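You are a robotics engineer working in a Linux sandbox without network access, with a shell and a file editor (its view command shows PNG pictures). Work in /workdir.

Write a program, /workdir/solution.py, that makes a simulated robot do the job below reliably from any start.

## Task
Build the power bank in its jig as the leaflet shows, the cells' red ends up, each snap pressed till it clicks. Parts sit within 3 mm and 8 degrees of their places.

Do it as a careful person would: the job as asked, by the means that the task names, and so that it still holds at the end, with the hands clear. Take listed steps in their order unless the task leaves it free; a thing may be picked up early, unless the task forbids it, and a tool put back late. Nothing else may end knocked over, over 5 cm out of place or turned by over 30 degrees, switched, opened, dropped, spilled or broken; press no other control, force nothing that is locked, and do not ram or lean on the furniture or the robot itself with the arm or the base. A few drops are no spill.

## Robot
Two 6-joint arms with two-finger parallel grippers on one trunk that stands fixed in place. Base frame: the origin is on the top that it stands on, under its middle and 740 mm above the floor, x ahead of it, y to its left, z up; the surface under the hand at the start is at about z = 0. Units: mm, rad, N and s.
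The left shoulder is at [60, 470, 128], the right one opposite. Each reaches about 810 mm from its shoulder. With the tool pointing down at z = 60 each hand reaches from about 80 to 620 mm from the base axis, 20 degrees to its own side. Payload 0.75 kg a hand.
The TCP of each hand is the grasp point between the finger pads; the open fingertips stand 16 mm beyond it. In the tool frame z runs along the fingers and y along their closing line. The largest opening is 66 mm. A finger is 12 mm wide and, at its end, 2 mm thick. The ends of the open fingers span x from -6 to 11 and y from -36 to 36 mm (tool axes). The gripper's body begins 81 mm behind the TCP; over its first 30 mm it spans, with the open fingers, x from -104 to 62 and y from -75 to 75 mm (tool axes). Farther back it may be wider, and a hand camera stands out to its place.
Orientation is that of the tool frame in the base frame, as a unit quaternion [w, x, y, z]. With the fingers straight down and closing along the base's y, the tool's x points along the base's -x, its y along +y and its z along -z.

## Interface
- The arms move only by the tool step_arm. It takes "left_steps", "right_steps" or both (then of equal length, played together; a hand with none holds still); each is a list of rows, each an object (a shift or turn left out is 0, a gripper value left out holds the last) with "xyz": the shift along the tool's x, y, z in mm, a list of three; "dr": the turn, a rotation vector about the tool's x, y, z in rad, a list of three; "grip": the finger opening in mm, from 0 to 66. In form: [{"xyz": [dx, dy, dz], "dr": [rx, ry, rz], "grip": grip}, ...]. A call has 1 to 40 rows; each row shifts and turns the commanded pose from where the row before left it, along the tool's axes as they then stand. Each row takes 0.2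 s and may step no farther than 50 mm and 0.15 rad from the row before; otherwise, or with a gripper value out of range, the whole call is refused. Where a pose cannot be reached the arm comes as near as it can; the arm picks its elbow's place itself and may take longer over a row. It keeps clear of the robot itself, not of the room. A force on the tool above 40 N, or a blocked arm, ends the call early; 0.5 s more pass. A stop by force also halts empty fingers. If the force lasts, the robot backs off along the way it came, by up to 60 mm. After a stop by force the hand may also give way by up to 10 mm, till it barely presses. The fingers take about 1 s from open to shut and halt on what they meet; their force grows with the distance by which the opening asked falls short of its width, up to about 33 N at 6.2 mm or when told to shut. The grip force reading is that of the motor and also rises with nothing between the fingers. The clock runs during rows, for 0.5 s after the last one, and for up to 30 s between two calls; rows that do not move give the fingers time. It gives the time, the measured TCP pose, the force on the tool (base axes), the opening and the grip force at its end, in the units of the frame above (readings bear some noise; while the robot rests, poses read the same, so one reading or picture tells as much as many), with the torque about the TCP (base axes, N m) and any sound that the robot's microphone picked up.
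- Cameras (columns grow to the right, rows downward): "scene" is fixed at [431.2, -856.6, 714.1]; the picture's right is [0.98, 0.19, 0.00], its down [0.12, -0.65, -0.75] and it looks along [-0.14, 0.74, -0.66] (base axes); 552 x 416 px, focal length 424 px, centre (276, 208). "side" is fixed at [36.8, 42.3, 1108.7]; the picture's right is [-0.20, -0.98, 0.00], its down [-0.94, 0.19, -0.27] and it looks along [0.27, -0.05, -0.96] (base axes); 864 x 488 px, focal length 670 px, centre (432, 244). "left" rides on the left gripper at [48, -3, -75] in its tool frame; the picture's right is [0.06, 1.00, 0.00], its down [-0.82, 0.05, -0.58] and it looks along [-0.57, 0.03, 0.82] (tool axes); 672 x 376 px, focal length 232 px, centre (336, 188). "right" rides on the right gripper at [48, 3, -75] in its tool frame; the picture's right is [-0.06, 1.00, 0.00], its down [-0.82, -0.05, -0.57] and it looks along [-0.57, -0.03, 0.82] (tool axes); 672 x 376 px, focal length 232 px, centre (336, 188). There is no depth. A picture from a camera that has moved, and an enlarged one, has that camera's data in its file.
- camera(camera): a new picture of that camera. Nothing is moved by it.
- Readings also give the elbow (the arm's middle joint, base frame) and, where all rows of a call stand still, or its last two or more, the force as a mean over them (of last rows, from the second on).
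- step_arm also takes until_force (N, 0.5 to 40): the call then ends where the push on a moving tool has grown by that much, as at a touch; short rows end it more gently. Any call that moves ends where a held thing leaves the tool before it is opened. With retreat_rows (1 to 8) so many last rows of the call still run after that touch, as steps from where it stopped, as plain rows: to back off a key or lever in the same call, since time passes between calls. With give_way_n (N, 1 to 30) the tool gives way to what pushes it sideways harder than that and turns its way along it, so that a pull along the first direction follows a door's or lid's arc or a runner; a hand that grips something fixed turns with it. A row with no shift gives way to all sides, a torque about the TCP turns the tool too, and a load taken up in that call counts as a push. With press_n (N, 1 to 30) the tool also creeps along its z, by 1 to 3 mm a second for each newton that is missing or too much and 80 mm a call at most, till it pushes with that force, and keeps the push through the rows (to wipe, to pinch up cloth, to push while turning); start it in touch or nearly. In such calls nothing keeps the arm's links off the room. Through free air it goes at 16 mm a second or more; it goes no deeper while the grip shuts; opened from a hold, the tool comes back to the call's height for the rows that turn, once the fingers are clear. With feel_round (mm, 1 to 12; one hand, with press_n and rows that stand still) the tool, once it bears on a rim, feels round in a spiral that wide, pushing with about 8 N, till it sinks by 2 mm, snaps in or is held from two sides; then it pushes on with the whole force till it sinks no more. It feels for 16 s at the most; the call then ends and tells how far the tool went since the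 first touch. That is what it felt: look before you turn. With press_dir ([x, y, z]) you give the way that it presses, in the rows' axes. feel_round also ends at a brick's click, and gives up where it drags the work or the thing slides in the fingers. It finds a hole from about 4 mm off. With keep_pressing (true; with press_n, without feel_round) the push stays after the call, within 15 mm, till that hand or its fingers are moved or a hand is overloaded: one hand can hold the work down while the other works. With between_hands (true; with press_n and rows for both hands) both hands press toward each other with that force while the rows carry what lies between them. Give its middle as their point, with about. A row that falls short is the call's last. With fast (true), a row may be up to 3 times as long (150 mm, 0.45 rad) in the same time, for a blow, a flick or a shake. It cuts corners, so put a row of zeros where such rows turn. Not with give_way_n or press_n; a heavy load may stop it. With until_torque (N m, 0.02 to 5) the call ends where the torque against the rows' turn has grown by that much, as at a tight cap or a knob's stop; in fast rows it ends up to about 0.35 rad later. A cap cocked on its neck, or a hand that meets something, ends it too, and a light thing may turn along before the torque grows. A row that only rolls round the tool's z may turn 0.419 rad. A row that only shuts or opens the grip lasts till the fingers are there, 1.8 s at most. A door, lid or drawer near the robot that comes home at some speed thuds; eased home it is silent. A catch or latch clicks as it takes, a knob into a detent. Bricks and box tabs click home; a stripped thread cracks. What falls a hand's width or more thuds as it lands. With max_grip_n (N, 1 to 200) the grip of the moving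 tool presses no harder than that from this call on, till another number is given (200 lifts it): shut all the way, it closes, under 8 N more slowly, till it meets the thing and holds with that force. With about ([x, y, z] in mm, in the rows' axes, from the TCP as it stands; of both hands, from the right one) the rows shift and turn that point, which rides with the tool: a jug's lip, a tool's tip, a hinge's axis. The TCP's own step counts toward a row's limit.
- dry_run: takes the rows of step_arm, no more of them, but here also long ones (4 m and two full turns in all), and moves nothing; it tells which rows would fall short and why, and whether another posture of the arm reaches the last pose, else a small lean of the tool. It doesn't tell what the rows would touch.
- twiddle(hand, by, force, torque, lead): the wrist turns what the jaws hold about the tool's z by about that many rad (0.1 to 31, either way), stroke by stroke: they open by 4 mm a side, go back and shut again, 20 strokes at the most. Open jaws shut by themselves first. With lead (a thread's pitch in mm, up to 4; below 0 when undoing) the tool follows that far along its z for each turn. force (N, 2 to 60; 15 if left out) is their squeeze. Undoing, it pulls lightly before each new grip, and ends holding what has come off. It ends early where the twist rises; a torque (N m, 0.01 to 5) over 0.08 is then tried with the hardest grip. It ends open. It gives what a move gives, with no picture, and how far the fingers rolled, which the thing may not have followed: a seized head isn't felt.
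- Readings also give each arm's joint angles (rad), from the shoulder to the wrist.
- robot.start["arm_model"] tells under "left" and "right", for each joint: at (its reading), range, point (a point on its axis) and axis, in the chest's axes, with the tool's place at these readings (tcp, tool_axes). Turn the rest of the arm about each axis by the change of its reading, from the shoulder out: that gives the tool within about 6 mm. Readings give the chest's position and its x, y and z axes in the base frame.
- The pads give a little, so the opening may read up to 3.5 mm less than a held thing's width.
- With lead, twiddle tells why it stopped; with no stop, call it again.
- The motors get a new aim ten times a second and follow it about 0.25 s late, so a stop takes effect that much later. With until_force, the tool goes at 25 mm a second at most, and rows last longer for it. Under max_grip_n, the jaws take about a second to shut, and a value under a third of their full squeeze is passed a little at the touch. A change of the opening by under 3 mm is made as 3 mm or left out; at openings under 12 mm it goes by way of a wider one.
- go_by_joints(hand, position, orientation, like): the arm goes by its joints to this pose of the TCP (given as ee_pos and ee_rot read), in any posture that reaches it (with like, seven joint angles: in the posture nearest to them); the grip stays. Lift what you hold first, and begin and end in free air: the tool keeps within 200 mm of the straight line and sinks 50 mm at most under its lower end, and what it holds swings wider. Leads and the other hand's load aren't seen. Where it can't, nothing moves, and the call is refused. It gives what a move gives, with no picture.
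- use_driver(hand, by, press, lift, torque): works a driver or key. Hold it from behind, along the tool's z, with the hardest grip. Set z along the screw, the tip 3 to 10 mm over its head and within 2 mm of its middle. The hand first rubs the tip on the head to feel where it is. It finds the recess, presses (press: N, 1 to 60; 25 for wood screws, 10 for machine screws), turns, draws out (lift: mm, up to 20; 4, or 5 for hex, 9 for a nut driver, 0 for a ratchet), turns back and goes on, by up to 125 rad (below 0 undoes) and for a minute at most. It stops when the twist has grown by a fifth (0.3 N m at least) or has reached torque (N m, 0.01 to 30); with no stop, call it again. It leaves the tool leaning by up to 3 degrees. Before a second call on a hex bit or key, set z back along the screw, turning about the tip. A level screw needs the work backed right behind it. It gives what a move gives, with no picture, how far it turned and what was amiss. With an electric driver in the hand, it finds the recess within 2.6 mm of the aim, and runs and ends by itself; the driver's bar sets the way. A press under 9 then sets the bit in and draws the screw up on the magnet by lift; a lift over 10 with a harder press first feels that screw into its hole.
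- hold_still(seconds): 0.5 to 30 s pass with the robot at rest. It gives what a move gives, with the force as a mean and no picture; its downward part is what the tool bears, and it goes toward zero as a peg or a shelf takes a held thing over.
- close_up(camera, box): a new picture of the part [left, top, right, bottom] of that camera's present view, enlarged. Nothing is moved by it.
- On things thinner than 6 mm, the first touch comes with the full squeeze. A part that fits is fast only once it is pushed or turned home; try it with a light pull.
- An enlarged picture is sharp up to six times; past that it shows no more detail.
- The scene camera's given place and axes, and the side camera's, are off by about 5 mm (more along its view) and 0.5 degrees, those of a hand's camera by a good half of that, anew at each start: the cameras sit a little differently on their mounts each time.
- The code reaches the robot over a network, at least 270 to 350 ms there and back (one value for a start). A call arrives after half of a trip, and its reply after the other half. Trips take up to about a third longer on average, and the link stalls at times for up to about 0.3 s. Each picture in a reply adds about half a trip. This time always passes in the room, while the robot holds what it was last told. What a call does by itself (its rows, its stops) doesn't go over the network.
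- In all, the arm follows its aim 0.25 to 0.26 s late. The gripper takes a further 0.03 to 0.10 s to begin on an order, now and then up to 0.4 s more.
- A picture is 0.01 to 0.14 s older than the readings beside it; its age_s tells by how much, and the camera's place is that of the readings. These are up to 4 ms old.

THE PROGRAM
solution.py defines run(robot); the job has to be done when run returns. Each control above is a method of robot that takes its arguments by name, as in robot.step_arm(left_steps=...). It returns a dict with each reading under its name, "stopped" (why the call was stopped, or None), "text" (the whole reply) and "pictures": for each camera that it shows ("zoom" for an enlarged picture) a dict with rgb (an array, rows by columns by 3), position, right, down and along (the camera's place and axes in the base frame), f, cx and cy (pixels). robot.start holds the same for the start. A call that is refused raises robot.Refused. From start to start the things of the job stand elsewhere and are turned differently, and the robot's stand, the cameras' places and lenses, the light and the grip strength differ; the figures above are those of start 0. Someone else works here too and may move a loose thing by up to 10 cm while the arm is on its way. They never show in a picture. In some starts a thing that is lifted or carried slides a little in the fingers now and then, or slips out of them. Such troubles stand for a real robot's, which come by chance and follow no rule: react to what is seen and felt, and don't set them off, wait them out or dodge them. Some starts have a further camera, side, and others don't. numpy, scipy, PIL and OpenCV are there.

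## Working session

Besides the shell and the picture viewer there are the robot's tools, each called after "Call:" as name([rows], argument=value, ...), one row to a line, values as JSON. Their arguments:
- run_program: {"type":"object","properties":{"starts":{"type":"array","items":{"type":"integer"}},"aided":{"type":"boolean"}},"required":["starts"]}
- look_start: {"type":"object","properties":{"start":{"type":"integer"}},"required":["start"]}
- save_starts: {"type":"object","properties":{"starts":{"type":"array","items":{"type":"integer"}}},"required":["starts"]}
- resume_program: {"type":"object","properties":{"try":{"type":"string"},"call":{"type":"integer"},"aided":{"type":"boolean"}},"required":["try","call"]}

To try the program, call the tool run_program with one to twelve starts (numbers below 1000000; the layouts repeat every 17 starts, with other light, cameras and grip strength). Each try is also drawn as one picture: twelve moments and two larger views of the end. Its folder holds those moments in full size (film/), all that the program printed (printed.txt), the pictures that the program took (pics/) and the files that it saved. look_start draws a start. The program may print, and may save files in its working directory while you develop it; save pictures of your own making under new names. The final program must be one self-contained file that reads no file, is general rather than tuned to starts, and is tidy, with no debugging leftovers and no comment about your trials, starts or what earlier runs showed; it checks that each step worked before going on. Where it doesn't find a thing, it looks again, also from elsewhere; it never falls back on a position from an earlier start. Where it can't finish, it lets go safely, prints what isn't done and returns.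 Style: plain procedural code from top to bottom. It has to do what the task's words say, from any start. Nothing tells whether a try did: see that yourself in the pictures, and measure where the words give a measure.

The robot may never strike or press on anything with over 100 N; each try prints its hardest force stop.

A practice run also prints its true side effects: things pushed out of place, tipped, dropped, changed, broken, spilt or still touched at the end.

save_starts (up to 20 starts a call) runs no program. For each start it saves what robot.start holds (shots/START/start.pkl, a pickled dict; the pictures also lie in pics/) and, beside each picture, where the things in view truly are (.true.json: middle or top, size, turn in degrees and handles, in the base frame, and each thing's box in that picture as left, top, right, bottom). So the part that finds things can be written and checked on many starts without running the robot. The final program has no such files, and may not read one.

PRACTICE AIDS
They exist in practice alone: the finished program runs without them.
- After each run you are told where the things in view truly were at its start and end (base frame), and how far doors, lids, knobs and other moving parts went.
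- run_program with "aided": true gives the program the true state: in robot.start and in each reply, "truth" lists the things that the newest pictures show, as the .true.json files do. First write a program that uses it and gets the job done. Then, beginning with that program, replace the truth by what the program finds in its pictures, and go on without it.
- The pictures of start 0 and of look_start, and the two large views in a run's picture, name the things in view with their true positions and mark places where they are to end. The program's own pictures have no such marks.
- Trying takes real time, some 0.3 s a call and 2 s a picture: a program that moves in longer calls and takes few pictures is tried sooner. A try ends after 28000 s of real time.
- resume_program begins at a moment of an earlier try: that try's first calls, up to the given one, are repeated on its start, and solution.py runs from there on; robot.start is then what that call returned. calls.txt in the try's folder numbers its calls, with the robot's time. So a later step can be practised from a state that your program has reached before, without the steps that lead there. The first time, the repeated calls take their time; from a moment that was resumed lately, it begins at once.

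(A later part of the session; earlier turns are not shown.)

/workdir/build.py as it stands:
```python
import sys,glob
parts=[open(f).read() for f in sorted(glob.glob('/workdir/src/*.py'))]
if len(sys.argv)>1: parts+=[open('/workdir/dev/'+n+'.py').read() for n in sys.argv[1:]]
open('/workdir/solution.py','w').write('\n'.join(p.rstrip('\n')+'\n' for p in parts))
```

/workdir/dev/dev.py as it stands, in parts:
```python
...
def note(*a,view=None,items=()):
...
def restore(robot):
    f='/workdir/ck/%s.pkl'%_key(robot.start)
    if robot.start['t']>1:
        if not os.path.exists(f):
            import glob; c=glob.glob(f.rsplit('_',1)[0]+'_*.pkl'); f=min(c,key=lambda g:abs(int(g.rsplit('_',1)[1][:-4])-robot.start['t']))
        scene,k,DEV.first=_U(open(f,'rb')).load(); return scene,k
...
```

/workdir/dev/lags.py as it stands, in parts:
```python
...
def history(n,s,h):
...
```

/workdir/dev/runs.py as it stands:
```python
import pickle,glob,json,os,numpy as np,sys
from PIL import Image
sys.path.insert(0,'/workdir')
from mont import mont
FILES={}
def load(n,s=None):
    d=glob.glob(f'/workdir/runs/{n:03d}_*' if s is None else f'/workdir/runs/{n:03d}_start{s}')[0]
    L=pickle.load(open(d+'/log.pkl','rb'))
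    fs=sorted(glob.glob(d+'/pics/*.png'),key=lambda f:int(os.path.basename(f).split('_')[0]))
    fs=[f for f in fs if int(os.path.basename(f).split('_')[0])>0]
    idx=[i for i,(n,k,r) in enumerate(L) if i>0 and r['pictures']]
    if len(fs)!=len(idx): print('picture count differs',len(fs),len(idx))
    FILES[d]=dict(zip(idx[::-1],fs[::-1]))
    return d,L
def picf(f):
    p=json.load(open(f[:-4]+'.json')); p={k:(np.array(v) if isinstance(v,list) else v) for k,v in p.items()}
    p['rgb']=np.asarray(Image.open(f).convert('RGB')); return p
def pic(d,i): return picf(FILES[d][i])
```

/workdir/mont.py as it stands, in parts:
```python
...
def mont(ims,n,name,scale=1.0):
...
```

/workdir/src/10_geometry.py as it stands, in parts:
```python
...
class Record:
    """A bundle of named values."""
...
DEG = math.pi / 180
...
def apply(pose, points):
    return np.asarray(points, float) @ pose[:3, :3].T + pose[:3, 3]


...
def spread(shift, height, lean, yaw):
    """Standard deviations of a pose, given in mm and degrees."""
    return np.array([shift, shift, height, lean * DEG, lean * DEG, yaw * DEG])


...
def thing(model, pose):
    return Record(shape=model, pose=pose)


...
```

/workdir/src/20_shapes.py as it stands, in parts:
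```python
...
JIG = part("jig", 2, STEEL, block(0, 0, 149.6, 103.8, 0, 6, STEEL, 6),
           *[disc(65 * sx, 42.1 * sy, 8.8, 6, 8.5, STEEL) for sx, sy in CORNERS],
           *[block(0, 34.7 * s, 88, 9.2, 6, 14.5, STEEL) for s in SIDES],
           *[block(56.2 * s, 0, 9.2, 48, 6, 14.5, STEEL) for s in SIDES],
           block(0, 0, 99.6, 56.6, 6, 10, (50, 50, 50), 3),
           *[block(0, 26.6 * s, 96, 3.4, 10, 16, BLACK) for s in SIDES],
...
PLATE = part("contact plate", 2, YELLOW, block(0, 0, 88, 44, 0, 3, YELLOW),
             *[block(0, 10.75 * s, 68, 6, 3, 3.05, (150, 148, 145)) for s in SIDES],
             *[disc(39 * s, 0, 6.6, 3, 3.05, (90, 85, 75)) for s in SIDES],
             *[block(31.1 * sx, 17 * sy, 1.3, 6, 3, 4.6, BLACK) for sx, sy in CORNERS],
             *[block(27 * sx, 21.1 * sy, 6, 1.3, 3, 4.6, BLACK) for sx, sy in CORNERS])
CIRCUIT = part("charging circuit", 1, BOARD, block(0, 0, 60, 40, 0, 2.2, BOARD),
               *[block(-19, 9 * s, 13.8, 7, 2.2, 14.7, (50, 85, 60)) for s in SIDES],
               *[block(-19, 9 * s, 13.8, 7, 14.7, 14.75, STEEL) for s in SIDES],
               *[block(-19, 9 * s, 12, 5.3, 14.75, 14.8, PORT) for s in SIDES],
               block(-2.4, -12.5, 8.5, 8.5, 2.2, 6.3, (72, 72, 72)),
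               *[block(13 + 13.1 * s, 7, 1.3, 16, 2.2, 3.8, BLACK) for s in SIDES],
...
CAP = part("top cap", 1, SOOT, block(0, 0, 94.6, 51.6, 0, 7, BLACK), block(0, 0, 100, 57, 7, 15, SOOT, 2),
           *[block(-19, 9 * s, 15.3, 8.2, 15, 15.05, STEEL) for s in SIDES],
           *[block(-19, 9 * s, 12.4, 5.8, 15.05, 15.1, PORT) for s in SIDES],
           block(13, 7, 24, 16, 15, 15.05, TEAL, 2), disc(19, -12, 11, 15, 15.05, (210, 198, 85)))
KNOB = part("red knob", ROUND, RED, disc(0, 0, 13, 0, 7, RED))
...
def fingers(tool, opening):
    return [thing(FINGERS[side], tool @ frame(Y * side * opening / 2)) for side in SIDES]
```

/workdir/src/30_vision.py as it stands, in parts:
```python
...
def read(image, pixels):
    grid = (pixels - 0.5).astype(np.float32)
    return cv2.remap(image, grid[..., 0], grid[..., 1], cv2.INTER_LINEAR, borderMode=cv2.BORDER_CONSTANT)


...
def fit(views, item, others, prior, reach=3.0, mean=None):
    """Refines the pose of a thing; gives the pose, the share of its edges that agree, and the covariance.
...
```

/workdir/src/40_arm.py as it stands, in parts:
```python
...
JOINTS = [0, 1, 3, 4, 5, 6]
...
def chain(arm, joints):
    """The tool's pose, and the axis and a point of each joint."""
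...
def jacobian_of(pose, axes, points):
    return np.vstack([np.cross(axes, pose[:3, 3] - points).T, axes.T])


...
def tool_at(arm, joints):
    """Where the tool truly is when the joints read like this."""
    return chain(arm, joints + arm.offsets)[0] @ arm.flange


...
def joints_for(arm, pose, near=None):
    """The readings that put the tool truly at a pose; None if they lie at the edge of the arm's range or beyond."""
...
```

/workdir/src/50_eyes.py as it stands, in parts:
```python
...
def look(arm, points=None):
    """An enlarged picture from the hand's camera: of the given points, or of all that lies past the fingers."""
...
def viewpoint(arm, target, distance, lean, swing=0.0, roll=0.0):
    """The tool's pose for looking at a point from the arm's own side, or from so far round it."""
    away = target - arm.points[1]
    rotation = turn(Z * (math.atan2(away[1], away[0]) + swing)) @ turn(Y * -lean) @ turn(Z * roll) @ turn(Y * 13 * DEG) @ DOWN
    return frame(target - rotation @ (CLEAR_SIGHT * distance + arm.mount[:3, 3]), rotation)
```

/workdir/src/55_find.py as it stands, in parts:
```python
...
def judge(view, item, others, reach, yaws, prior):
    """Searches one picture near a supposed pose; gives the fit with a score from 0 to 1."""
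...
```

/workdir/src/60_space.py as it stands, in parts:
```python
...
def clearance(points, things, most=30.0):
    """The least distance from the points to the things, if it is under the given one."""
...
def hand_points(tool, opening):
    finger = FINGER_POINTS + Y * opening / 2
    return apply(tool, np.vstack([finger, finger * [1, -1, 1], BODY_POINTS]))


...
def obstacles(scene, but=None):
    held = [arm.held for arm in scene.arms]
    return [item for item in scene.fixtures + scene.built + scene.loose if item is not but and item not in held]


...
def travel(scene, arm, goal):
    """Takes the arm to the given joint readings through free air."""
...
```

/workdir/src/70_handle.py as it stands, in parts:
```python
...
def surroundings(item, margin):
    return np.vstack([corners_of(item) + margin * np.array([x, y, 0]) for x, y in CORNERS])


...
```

```bash
cd /workdir && python3 - <<'E'
import pickle,numpy as np
np.set_printoptions(precision=1,suppress=True,linewidth=220,formatter={'float':lambda x:'%6.1f'%x})
for t,c,q,qr,f in pickle.load(open('runs/008_start3/rec.pkl','rb')): print('%-7s'%t,c*1000,q*1000,qr*1000,np.array(f))
E
```

```text
stair   [   0.0    0.0    0.0    0.0    0.0    0.0] [   0.8    1.6   20.2    0.2   -1.7    4.1] [   0.1    0.7   21.8    0.2   -3.2    2.0] [  -4.2   -7.8   -1.2]
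stair   [   1.2    4.5    2.8    1.2    1.7    1.2] [   2.3    5.1   19.8   -0.6   -3.1    5.6] [   2.1    5.7   18.8   -0.8   -3.2    4.0] [  -3.2   -4.9   -0.1]
stair   [   2.5    9.0    5.5    2.5    3.5    2.5] [   2.1    8.5   19.6    2.0   -2.8    5.2] [   2.1    7.7   18.8    2.2   -3.2    4.0] [   0.7   -1.3    1.4]
stair   [   3.7   13.5    8.3    3.8    5.2    3.7] [   2.6   17.3   19.7    2.9    0.0    5.6] [   2.1   18.7   18.8    2.2    0.8    4.0] [  -3.7   -7.8   -1.7]
stair   [   5.0   18.0   11.0    5.0    7.0    5.0] [   3.4   23.3   19.1    2.9    3.5    4.4] [   4.1   23.7   18.8    2.2    3.8    6.0] [  -3.0   -6.1   -1.3]
stair   [   6.3   22.5   13.7    6.2    8.8    6.3] [   5.5   26.9   19.1    4.8    5.3    6.3] [   6.1   26.7   18.8    4.2    5.8    6.0] [  -2.0   -3.7    0.8]
stair   [   7.5   27.0   16.5    7.5   10.5    7.5] [   5.8   32.9   19.2    3.9    5.5    6.7] [   6.1   33.7   18.8    4.2    5.8    7.0] [  -0.8   -3.8    1.1]
stair   [   8.8   31.5   19.2    8.8   12.3    8.8] [   6.7   36.3   19.2   10.3    7.5    6.9] [   6.1   35.7   19.8   11.2    7.8    7.0] [  -0.2   -1.2    0.7]
stair   [  10.0   36.0   22.0   10.0   14.0   10.0] [   9.3   40.3   23.5   10.5    8.1    9.5] [   9.1   39.7   23.8   11.2    8.8   11.0] [   0.9   -0.4    1.7]
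stair   [   8.8   31.5   19.2    8.8   12.3    8.8] [   9.3   41.6   24.2   10.5   10.5    9.5] [   9.1   40.7   24.8    9.2    8.8   11.0] [   1.9    4.4    2.8]
stair   [   7.5   27.0   16.5    7.5   10.5    7.5] [   9.3   41.7   24.5   10.5   10.2    9.5] [   9.1   40.7   24.8    9.2    8.8   11.0] [  -1.9   -2.9   -0.9]
stair   [   6.3   22.5   13.7    6.2    8.8    6.3] [   9.0   41.3   24.0    8.7   10.2    9.4] [   9.1   40.7   23.8    9.2   10.8    9.0] [  -1.9   -2.8   -1.0]
stair   [   5.0   18.0   11.0    5.0    7.0    5.0] [   4.8   41.4   23.1    7.4    8.4    5.3] [   4.1   40.7   23.8    9.2    7.8    6.0] [  -3.1   -4.2   -3.3]
stair   [   3.7   13.5    8.3    3.8    5.2    3.7] [   3.9   41.5   18.3    4.7    9.5    4.7] [   4.1   40.7   19.8    4.2    7.8    6.0] [  -1.3   -3.1   -3.1]
stair   [   2.5    9.0    5.5    2.5    3.5    2.5] [   3.6   39.4   20.4    3.7    2.3    2.6] [   4.1   40.7   18.8    2.2    3.8    6.0] [   1.5    2.6   -0.8]
stair   [   1.2    4.5    2.8    1.2    1.7    1.2] [   3.9   39.3   18.9    1.9    3.1    3.0] [   4.1   39.7   18.8    2.2    3.8    6.0] [  -1.4   -0.9   -2.8]
stair   [   0.0    0.0    0.0    0.0    0.0    0.0] [   3.4   40.0   11.4    0.1    4.4    2.7] [   4.1   39.7   12.8    2.2    1.8    4.0] [  -1.2   -2.8   -4.0]
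stair   [  -1.2   -4.5   -2.8   -1.3   -1.7   -1.2] [   1.1   37.5    6.7    0.9    0.8    0.3] [   0.1   39.7    4.8    2.2    1.8    0.0] [   0.6    2.7   -2.4]
stair   [  -2.5   -9.0   -5.5   -2.5   -3.5   -2.5] [   1.0   39.4    1.2   -3.6    4.4    0.6] [   0.1   37.7    4.8   -2.8    1.8    0.0] [  -0.3   -0.2   -3.4]
stair   [  -3.7  -13.5   -8.3   -3.8   -5.2   -3.7] [   0.2   32.3    3.2   -4.5   -2.1   -2.1] [   0.1   32.7    2.8   -4.8   -1.2   -1.0] [   0.0    0.9   -3.7]
stair   [  -5.0  -18.0  -11.0   -5.0   -7.0   -5.0] [  -1.0   26.9   -2.2   -3.5   -6.4   -3.4] [   0.1   26.7   -2.2   -4.8   -6.2   -1.0] [   2.1    6.4   -0.4]
stair   [  -6.3  -22.5  -13.7   -6.2   -8.8   -6.3] [  -3.5   27.0   -6.9   -4.4   -4.6   -5.9] [  -2.9   26.7   -6.2   -4.8   -4.2   -5.0] [  -0.8   -0.9   -4.9]
stair   [  -7.5  -27.0  -16.5   -7.5  -10.5   -7.5] [  -4.5   16.4   -6.4   -7.0  -11.6   -6.6] [  -4.9   16.7   -8.2   -6.8  -11.2   -7.0] [   1.8    5.8   -1.3]
stair   [  -8.8  -31.5  -19.2   -8.8  -12.3   -8.8] [  -6.2   15.7  -11.1   -7.8   -8.8   -8.2] [  -6.9   14.7   -9.2   -6.8  -10.2   -8.0] [   0.3    1.2   -4.0]
stair   [ -10.0  -36.0  -22.0  -10.0  -14.0  -10.0] [  -6.3   15.1  -17.8  -11.3   -7.8   -8.2] [  -6.9   14.7  -16.2   -9.8  -10.2   -8.0] [  -0.7   -0.2   -4.1]
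stair   [  -8.8  -31.5  -19.2   -8.8  -12.3   -8.8] [  -7.7   11.1  -16.7   -6.7  -13.9   -7.9] [  -7.9   11.7  -16.2   -7.8  -13.2   -8.0] [   2.0    3.5   -1.4]
stair   [  -7.5  -27.0  -16.5   -7.5  -10.5   -7.5] [  -7.6   10.5  -16.7   -6.7  -13.3   -7.9] [  -7.9    9.7  -16.2   -6.8  -13.2   -8.0] [   4.9    8.2    1.2]
stair   [  -6.3  -22.5  -13.7   -6.2   -8.8   -6.3] [  -7.0   10.8  -11.6   -4.1  -10.6   -7.4] [  -6.9    9.7   -9.2   -4.8  -13.2   -7.0] [   6.0    8.4    1.2]
stair   [  -5.0  -18.0  -11.0   -5.0   -7.0   -5.0] [  -7.2    9.3   -8.7   -1.4  -12.7   -7.8] [  -6.9    9.7   -8.2   -2.8  -13.2   -7.0] [   1.6    2.9    0.4]
stair   [  -3.7  -13.5   -8.3   -3.8   -5.2   -3.7] [  -5.4    9.6   -5.3   -5.1   -9.4   -5.7] [  -6.9    7.7   -4.2   -2.8  -11.2   -7.0] [   2.0    3.4    1.8]
stair   [  -2.5   -9.0   -5.5   -2.5   -3.5   -2.5] [  -1.5    7.8   -1.2   -4.2   -8.9   -1.9] [  -0.9    7.7   -2.2   -4.8   -8.2   -1.0] [   0.9    1.8    1.1]
stair   [  -1.2   -4.5   -2.8   -1.3   -1.7   -1.2] [  -0.4    8.6   -0.9   -3.4   -2.9   -0.9] [  -0.9    7.7   -1.2   -2.8   -3.2   -1.0] [   0.2   -0.8    0.5]
stair   [   0.0    0.0    0.0    0.0    0.0    0.0] [  -0.6    9.2    1.9   -0.7   -2.7   -1.3] [  -0.9    9.7    2.8   -0.8   -3.2   -1.0] [   1.7    2.6    3.8]
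stair   [   1.2    4.5    2.8    1.2    1.7    1.2] [   0.9   12.3    3.0    0.2    0.3    0.2] [   0.1   11.7    2.8    0.2    0.8    0.0] [  -1.3   -3.6    0.2]
stair   [   2.5    9.0    5.5    2.5    3.5    2.5] [   2.0   14.0    4.6    0.2    1.5    1.2] [   2.1   12.7    5.8    0.2    0.8    0.0] [   0.7    1.4    2.5]
stair   [   3.7   13.5    8.3    3.8    5.2    3.7] [   1.6   19.2    7.6    7.3    1.3    0.2] [   2.1   18.7    9.8    5.2    0.8    0.0] [   0.3    0.4    1.4]
stair   [   5.0   18.0   11.0    5.0    7.0    5.0] [   4.3   21.7   12.1    3.8    1.5    3.2] [   4.1   23.7    9.8    4.2    3.8    2.0] [   1.7    0.1    0.8]
stair   [   6.3   22.5   13.7    6.2    8.8    6.3] [   5.0   25.1   23.7    5.6    0.7    3.7] [   6.1   25.7   23.8    4.2    0.8    4.0] [  -2.0   -5.3   -0.3]
stair   [   7.5   27.0   16.5    7.5   10.5    7.5] [   6.7   30.0   22.0    5.7    6.5    5.4] [   7.1   28.7   23.8    4.2    3.8    6.0] [  -0.6    0.1    2.9]
stair   [   8.8   31.5   19.2    8.8   12.3    8.8] [   9.0   33.1   25.8    5.8    4.1    5.7] [   9.1   33.7   23.8    4.2    5.8    7.0] [   0.3   -0.4    1.6]
stair   [  10.0   36.0   22.0   10.0   14.0   10.0] [   9.6   38.4   26.4   10.4    7.2    5.8] [   9.1   39.7   24.8   11.2    8.8    7.0] [   0.5   -0.8    2.5]
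ramp1   [ -10.0  -36.0  -22.0  -10.0  -14.0  -10.0] [  -6.2    8.6   -9.2   -9.5   -9.0   -8.2] [  -6.9    7.7   -8.2   -9.8  -10.2   -8.0] [   0.0   -0.1   -3.2]
ramp1   [  10.0   36.0   22.0   10.0   14.0   10.0] [   7.9   33.1   30.0   10.2    8.8    4.2] [   7.1   33.7   28.8    9.2    8.8    4.0] [   1.4    2.7    3.7]
ramp2   [ -10.0  -36.0  -22.0  -10.0  -14.0  -10.0] [  -8.8   10.6  -13.9   -5.0   -6.3  -11.2] [  -9.9   11.7  -15.2   -4.8   -4.2  -12.0] [   0.1    0.2   -4.8]
ramp2   [  10.0   36.0   22.0   10.0   14.0   10.0] [   9.8   40.0   22.0    5.9   10.0    6.5] [   9.1   40.7   18.8    7.2   10.8    7.0] [  -0.7   -1.9    0.7]
ramp4   [ -10.0  -36.0  -22.0  -10.0  -14.0  -10.0] [  -7.1    6.3  -11.7  -10.3  -15.8   -9.0] [  -7.9    5.7  -11.2   -9.8  -17.2  -10.0] [   3.5    8.4    0.9]
ramp4   [  10.0   36.0   22.0   10.0   14.0   10.0] [   5.8   40.9   15.9   11.8   11.6    1.9] [   6.1   39.7   18.8   12.2    8.8    2.0] [   0.9    0.9    2.3]
ramp8   [ -10.0  -36.0  -22.0  -10.0  -14.0  -10.0] [  -5.9   13.4  -14.4   -9.6   -4.2   -9.9] [  -6.9   11.7  -11.2   -9.8   -6.2   -8.0] [  -0.7   -0.7   -3.9]
ramp8   [  10.0   36.0   22.0   10.0   14.0   10.0] [   9.4   40.7   18.0    6.9   11.5   10.0] [   9.1   40.7   18.8    7.2   12.8   11.0] [   0.2    1.1    2.7]
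rest    [  10.0   36.0   22.0   10.0   14.0   10.0] [   9.9   40.7   21.4    6.1    9.8   10.6] [   9.1   40.7   18.8    7.2   12.8   11.0] [   0.1    0.5    2.8]
rest    [  10.0   36.0   22.0   10.0   14.0   10.0] [  10.7   43.2   18.9    6.1   14.3   11.4] [   9.1   42.7   19.8    7.2   12.8   11.0] [   0.1    0.6    3.0]
rest    [  10.0   36.0   22.0   10.0   14.0   10.0] [   9.9   44.0   20.3    7.9   13.0   10.4] [  11.1   42.7   21.8    7.2   12.8   11.0] [   1.1    0.4    1.6]
degauss [   0.0    0.0    0.0    0.0    0.0    0.0] [   0.2   27.3    6.1   -1.7   -0.9   -0.4] [   0.1   26.7    5.8   -0.8   -1.2    0.0] [  -2.0   -5.1   -2.9]
degauss [   0.0    0.0    0.0    0.0    0.0    0.0] [  -0.6   23.8    6.5    0.0    3.1   -1.3] [  -0.9   23.7    7.8    0.2    1.8   -3.0] [  -0.8    0.0    0.1]
degauss [   0.0    0.0    0.0    0.0    0.0    0.0] [   0.2   28.3    5.7    0.0   -0.6   -2.5] [   0.1   28.7    5.8   -0.8   -1.2   -3.0] [   2.9    4.6    0.8]
degauss [   0.0    0.0    0.0    0.0    0.0    0.0] [   0.5   29.1    8.6    0.9   -1.6   -2.3] [   0.1   28.7    9.8    0.2   -3.2   -1.0] [   0.5    2.0   -0.6]
```

```bash
cd /workdir && cat > /tmp/a.py <<'E'
__name__='x'
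exec(open('/workdir/dev/lags.py').read())
np.set_printoptions(precision=1,suppress=True,linewidth=220,formatter={'float':lambda x:'%6.1f'%x})
arm,H=history(12,20,'right'); d,L=load(12,20)
for o in H[-20:]:
    r=L[o.i][2]; q=np.array(r['right_joint angles'])[JOINTS]
    tool,axes,points=chain(arm,q); J=jacobian_of(tool,axes,points)
    a=-J[:3].T@np.array(r['right_force']); b=-J[3:].T@np.array(r['right_wrist_torque'])*1000
    print(o.i,(o.qc-q)*1000,'F',a/100,'T',b/100,'sum',(a+b)/100)
E
OPENBLAS_NUM_THREADS=1 python3 /tmp/a.py
```

```text
70 [   5.5   -5.2    0.4    1.4   -2.4    1.9] F [   4.2   13.8   13.3    1.3    4.5   -0.0] T [   0.2   -2.0   -2.0    0.3   -2.0   -0.3] sum [   4.4   11.8   11.3    1.6    2.5   -0.3]
72 [  -1.4   -7.8    1.9    4.6   -5.1   -2.7] F [   0.6   21.2   18.4   -0.4    5.2   -0.0] T [  -0.3   -2.2   -2.2    0.5   -2.2    0.2] sum [   0.3   19.0   16.2    0.2    3.0    0.2]
73 [   2.6  -48.8   -4.0    2.6    3.1   -2.7] F [   0.7    1.4   29.6   -0.5   23.6   -0.0] T [  -0.3   -1.7   -1.7    0.1   -1.7    0.2] sum [   0.4   -0.3   27.9   -0.4   21.9    0.2]
74 [   3.2  -48.3   -6.1    2.6   -2.3   -0.7] F [   2.1  -23.8  -20.2    1.5   -5.5    0.0] T [   0.0    1.9    1.9    0.1    1.9    0.1] sum [   2.1  -22.0  -18.3    1.6   -3.6    0.1]
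76 [  -2.6   -6.2    4.7    3.6   -7.8   -2.7] F [  -2.4   16.9   15.0   -1.4    4.5   -0.0] T [  -0.1   -2.1   -2.1    0.2   -2.1   -0.0] sum [  -2.5   14.9   12.9   -1.2    2.4   -0.0]
77 [  -2.6   -6.2    2.7    3.6   -5.8   -2.7] F [  -5.5   49.6   35.0   -3.3    5.9   -0.0] T [   0.0   -4.3   -4.3   -0.6   -4.4   -0.2] sum [  -5.5   45.3   30.7   -3.9    1.5   -0.2]
78 [  -2.6  -50.4  -10.1    3.6   -2.7   -2.7] F [   3.7  -29.3  -17.9    2.1   -0.9   -0.0] T [   0.2    1.9    1.9   -0.4    1.9   -0.1] sum [   3.9  -27.4  -16.0    1.7    0.9   -0.1]
80 [   0.3   -4.9    5.3    3.0  -10.0    0.2] F [   1.5   14.4   15.2    0.2    4.5   -0.0] T [  -0.2   -2.0   -2.0   -0.5   -2.0    0.1] sum [   1.3   12.4   13.3   -0.3    2.5    0.1]
82 [  -2.6   -3.5    9.4    4.5  -13.0    0.2] F [  -3.5   16.5   15.1   -1.9    3.5    0.0] T [   0.3   -1.6   -1.6   -0.6   -1.6   -0.4] sum [  -3.2   14.9   13.5   -2.5    1.9   -0.4]
83 [   0.4   -7.5   12.0    1.5  -14.3    0.2] F [   1.2   18.1   16.9   -0.1    4.2   -0.0] T [  -0.4   -2.2   -2.2    0.6   -2.2    0.3] sum [   0.8   15.9   14.7    0.5    2.0    0.3]
85 [   4.0   -7.5    4.1    1.0   -7.6   -1.8] F [   0.5    1.3  -11.3    0.5   -8.6    0.0] T [   0.8    2.0    2.0   -0.5    2.0   -0.7] sum [   1.3    3.3   -9.3    0.0   -6.6   -0.7]
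86 [   1.5  -42.2    4.1    4.0   -5.6    0.2] F [   1.4   -0.2   14.5    0.2   10.5   -0.0] T [   0.1   -1.6   -1.6   -0.5   -1.6   -0.2] sum [   1.5   -1.8   12.9   -0.3    8.9   -0.2]
87 [  -3.8  -42.2   -4.8    3.7   -2.4   -1.8] F [   0.4  -21.6  -20.1    0.7   -5.0    0.0] T [  -0.2    1.7    1.7    0.5    1.7    0.3] sum [   0.2  -19.9  -18.4    1.3   -3.3    0.3]
88 [  -1.6  -42.2    1.3    2.7    2.6   -1.8] F [   0.9   -3.3   14.0    0.1   11.5   -0.0] T [   0.5    1.7    1.7   -0.6    1.7   -0.4] sum [   1.4   -1.7   15.6   -0.5   13.2   -0.4]
89 [  -1.6  -42.2   -6.8    5.3   -2.7    0.2] F [  -1.2  -23.7  -22.7    0.2   -5.9    0.0] T [  -0.1    1.9    1.9    0.2    1.9    0.2] sum [  -1.3  -21.8  -20.8    0.4   -4.0    0.2]
90 [   0.4   17.1   13.8   -0.6  -17.0   -2.2] F [   2.5  103.3   64.5   -1.1    1.7    0.0] T [  -0.2   -4.7   -4.7   -0.3   -4.7   -0.0] sum [   2.3   98.6   59.8   -1.4   -3.0   -0.0]
91 [   0.4   27.6   14.8    0.0  -10.0   -0.2] F [  -3.7  124.6   78.2   -4.0    2.4    0.0] T [  -0.1   -4.3   -4.3    0.1   -4.3   -0.1] sum [  -3.8  120.3   74.0   -3.9   -1.9   -0.1]
92 [   0.4   37.2   19.8    0.7   -4.6   -0.2] F [  -1.5  152.8  107.2   -4.0   11.2   -0.0] T [  -0.7   -3.4   -3.4    0.2   -3.4    0.5] sum [  -2.2  149.4  103.8   -3.8    7.8    0.5]
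93 [   0.4   50.9   25.5    3.5    1.3   -2.2] F [  -0.1  168.5  123.2   -3.7   15.9   -0.0] T [  -0.7   -2.5   -2.5    0.9   -2.5    0.6] sum [  -0.8  165.9  120.6   -2.8   13.4    0.6]
94 [   0.4   66.5   32.2    2.9    6.2   -0.1] F [   3.8   -4.6  -11.5    1.8   -6.1    0.0] T [  -0.3    2.4    2.4    0.1    2.4    0.4] sum [   3.5   -2.2   -9.1    1.9   -3.8    0.4]
```

```bash
cd /workdir && cat > /tmp/a.py <<'E'
exec(open('/workdir/dev/vis.py').read())
d,L=load(6,4)
ims=[(255*(pic(d,i)['rgb']/255)**.5).astype(np.uint8) for i in (58,60,50,52)]
mont(ims,2,'view/a.png',1.3)
E
OPENBLAS_NUM_THREADS=1 python3 /tmp/a.py
```

```text
(no output)
```

View /workdir/view/a.png

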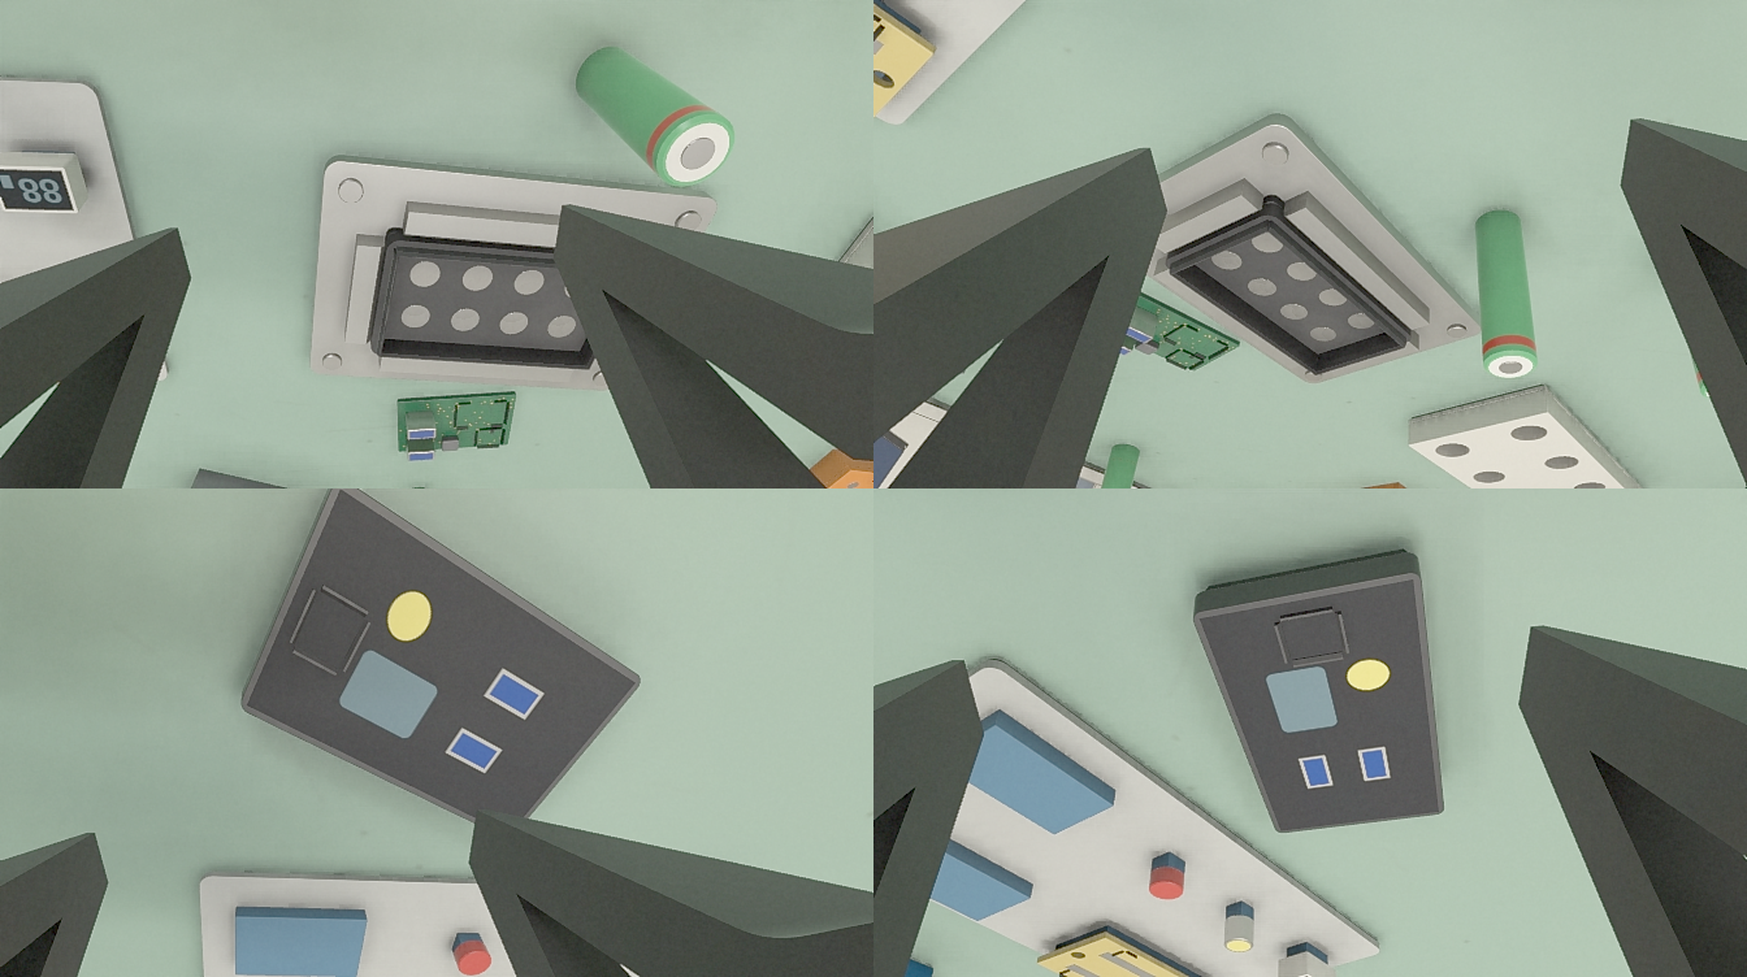

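```bash
cd /workdir && grep checkpoint runs/012_start20/notes.txt; cat > dev/e6.py <<'E'
def main(robot):
    scene,first=restore(robot); arm=scene.arms[1]
    def find(m): return [i for i in scene.loose+scene.fixtures if i.shape is m][0]
    for m,spots in ((JIG,[(42,-20,16),(-42,20,16)]),(PLATE,[(30,17,4),(39,0,3)]),(CIRCUIT,[(19,-12,3),(13,7,3)]),(CAP,[(36,0,15)]),(KNOB,[(0,0,4)])):
        it=find(m)
        for sw,lean,roll in ((0,42,0),(50,35,0),(-50,35,0),(0,0,0)):
            q=joints_for(arm,viewpoint(arm,apply(it.pose,spots[0]),135,lean*DEG,sw*DEG,roll*DEG))
            if q is None or min(clearance(hand_points(tool_at(arm,q),66),obstacles(scene)),hand_points(tool_at(arm,q),66)[:,2].min()-20)<6: note('skip',m.name,sw); continue
            travel(scene,arm,q)
            v=look(arm,surroundings(it,8)); r=judge(v,it,[],8,np.array([-3,0,3])*DEG,spread(8,4,2,5)); r=fit([v],thing(m,r.pose),[],spread(8,4,2,5),1.2)
            note(m.name,r.quality,view=v,items=[thing(m,r.pose)])
            for s in spots:
                v=look(arm,apply(r.pose,[s])); note(m.name,'zoom',view=v,items=[thing(m,r.pose)])
E
python3 build.py dev e6
```

```text
68 === checkpoint step 0 call 68 t 164.70 cpu 22
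```

Call:
resume_program(try="012_start20", call=68, aided=false)

```text
start 20: the program ran to its end; ended at 290 s after 72 calls; force stops 0; side effects: none; picture: runs/014_start20/film.png
truly, at the start (base frame, mm): round cell middle [74.0, -43.0, 33.0], turned -25.0 degrees; round cell middle [285.0, 246.0, 33.0], turned -76.0 degrees; round cell middle [343.0, 215.0, 33.0], turned 156.0 degrees; round cell middle [410.0, 284.0, 33.0], turned -147.0 degrees; round cell middle [342.0, 145.0, 33.0], turned -58.0 degrees; round cell middle [75.0, 280.0, 33.0], turned -18.0 degrees; round cell middle [86.0, 150.0, 33.0], turned 118.0 degrees; round cell middle [107.0, -123.0, 33.0], turned 145.0 degrees; lower cell spacer middle [325.0, -37.0, 13.0], turned 104.0 degrees; upper cell spacer middle [300.0, 371.0, 11.0], turned 117.0 degrees; contact plate middle [266.0, -216.0, 14.0], turned -90.0 degrees; charging circuit middle [125.0, -200.0, 8.0], turned 29.0 degrees; charge display middle [192.0, -184.0, 18.0], turned -90.0 degrees; torch emitter middle [192.0, -234.0, 18.0], turned -90.0 degrees; blue sleeve middle [413.0, -410.0, 28.0], turned 31.0 degrees; top cap middle [361.0, -160.0, 8.0], turned -101.0 degrees
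truly, at the end (base frame, mm): round cell middle [74.0, -43.0, 33.0], turned -25.0 degrees; round cell middle [285.0, 246.0, 33.0], turned -76.0 degrees; round cell middle [343.0, 215.0, 33.0], turned 156.0 degrees; round cell middle [410.0, 284.0, 33.0], turned -147.0 degrees; round cell middle [342.0, 145.0, 33.0], turned -58.0 degrees; round cell middle [75.0, 280.0, 33.0], turned -18.0 degrees; round cell middle [86.0, 150.0, 33.0], turned 118.0 degrees; round cell middle [107.0, -123.0, 33.0], turned 145.0 degrees; lower cell spacer middle [325.0, -37.0, 13.0], turned 104.0 degrees; upper cell spacer middle [300.0, 371.0, 11.0], turned 117.0 degrees; contact plate middle [266.0, -216.0, 14.0], turned -90.0 degrees; charging circuit middle [125.0, -200.0, 8.0], turned 29.0 degrees; charge display middle [192.0, -184.0, 18.0], turned -90.0 degrees; torch emitter middle [192.0, -234.0, 18.0], turned -90.0 degrees; blue sleeve middle [413.0, -410.0, 28.0], turned 31.0 degrees; top cap middle [361.0, -160.0, 8.0], turned -101.0 degrees
wall 83 cpu 6
```

```bash
cd /workdir && cat runs/014_start20/notes.txt | tr '\n' ';'; cat > dev/pv.py <<'E'
exec(open('/workdir/dev/vis.py').read())
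BY={v.name:v for v in list(globals().values()) if isinstance(v,Record) and hasattr(v,'name')}
def nview(run,k):
    d=glob.glob('/workdir/runs/%s*'%run)[0]; p=pickle.load(open(f'{d}/v/{k}.pkl','rb'))
    v=Record(rgb=cv2.imdecode(p['jpg'],1),pose=p['pose'],f=p['f'],centre=p['centre'],tool=p['tool'],fingers=fingers(p['tool'],p['opening']))
    return v,[thing(BY.get(n),q) for n,q in p['items']]
def raw(run,k,g=.55): return (255*(nview(run,k)[0].rgb/255)**g).astype(np.uint8)
if __name__=='__main__' and len(sys.argv)>3:
    mont([raw(sys.argv[1],k) for k in sys.argv[3:]],int(sys.argv[2]),'/workdir/view/a.png',1)
E
OPENBLAS_NUM_THREADS=1 python3 dev/pv.py 014 2 2 3 5 6 11 12
```

```text
70 jig 0.84 #1;71 jig zoom #2;72 jig zoom #3;74 jig 0.74 #4;75 jig zoom #5;76 jig zoom #6;78 jig 0.73 #7;79 jig zoom #8;80 jig zoom #9;82 jig 0.67 #10;83 jig zoom #11;84 jig zoom #12;86 contact plate 0.87 #13;87 contact plate zoom #14;88 contact plate zoom #15;90 contact plate 0.79 #16;91 contact plate zoom #17;92 contact plate zoom #18;94 contact plate 0.87 #19;95 contact plate zoom #20;96 contact plate zoom #21;98 contact plate 0.83 #22;99 contact plate zoom #23;100 contact plate zoom #24;102 charging circuit 0.83 #25;103 charging circuit zoom #26;104 charging circuit zoom #27;106 charging circuit 0.89 #28;107 charging circuit zoom #29;108 charging circuit zoom #30;110 charging circuit 0.94 #31;111 charging circuit zoom #32;112 charging circuit zoom #33;114 charging circuit 0.93 #34;115 charging circuit zoom #35;116 charging circuit zoom #36;118 top cap 0.84 #37;119 top cap zoom #38;121 top cap 0.87 #39;122 top cap zoom #40;124 top cap 0.94 #41;125 top cap zoom #42;127 top cap 0.99 #43;128 top cap zoom #44;130 red knob 0.63 #45;131 red knob zoom #46;133 red knob 0.78 #47;134 red knob zoom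 #48;136 red knob 0.73 #49;137 red knob zoom #50;139 red knob 0.97 #51;140 red knob zoom #52;
```

View /workdir/view/a.png

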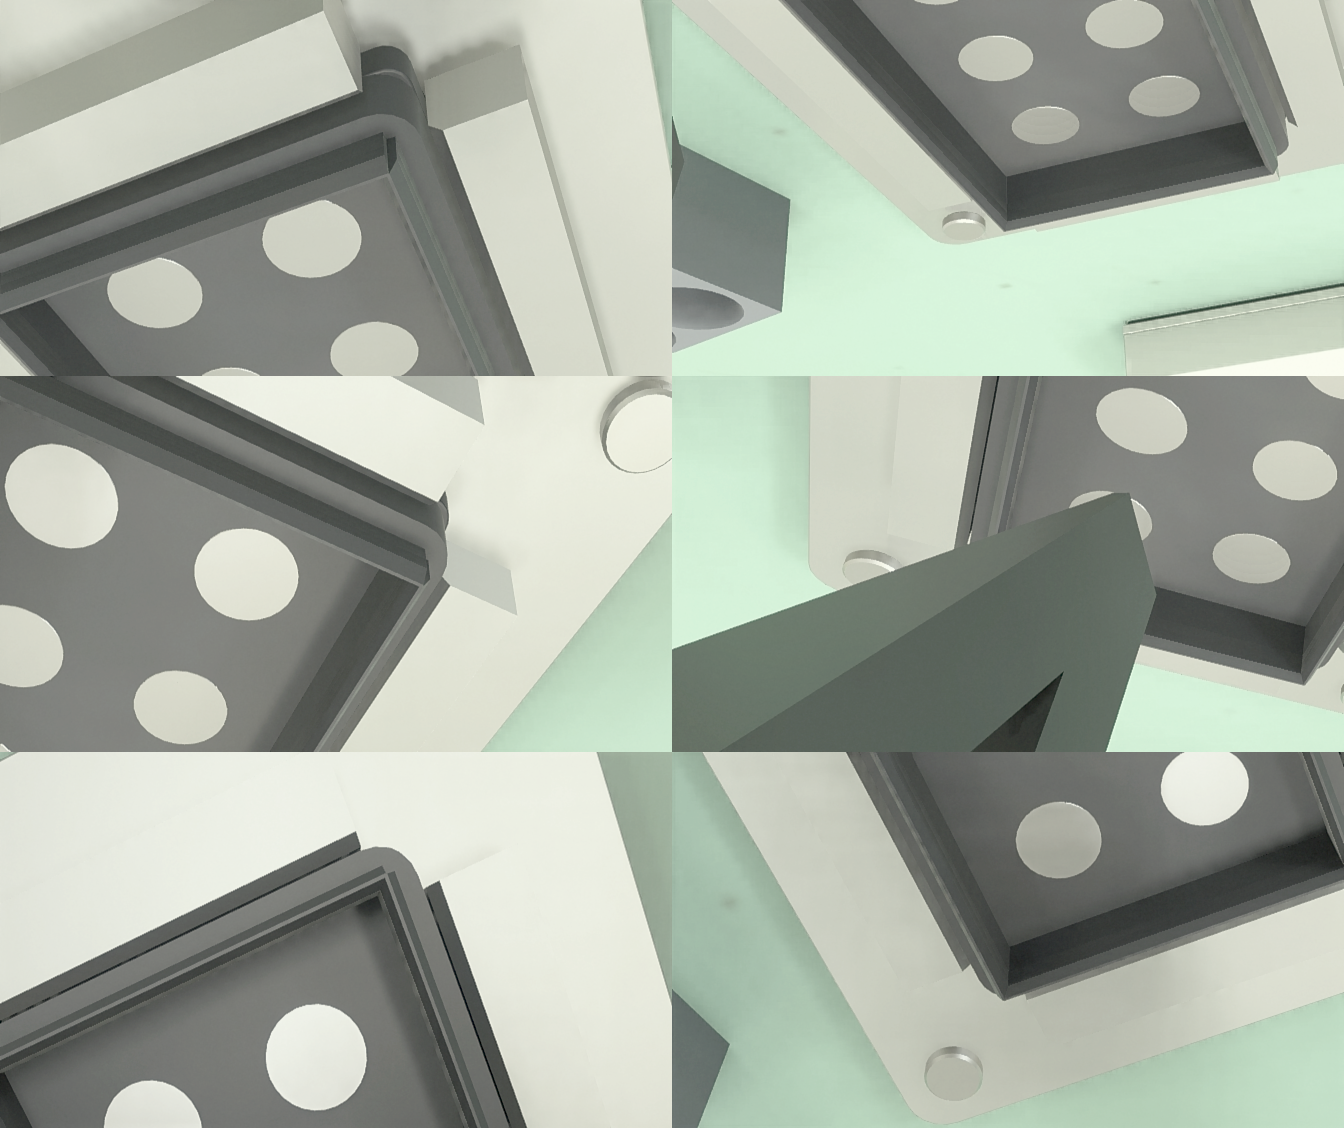

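```bash
cd /workdir && OPENBLAS_NUM_THREADS=1 python3 dev/pv.py 014 2 14 17 20 23 26 29 32 35; cp view/a.png view/b.png;  OPENBLAS_NUM_THREADS=1 python3 dev/pv.py 014 2 38 40 42 44 46 48 50 52
```

```text
(no output)
```

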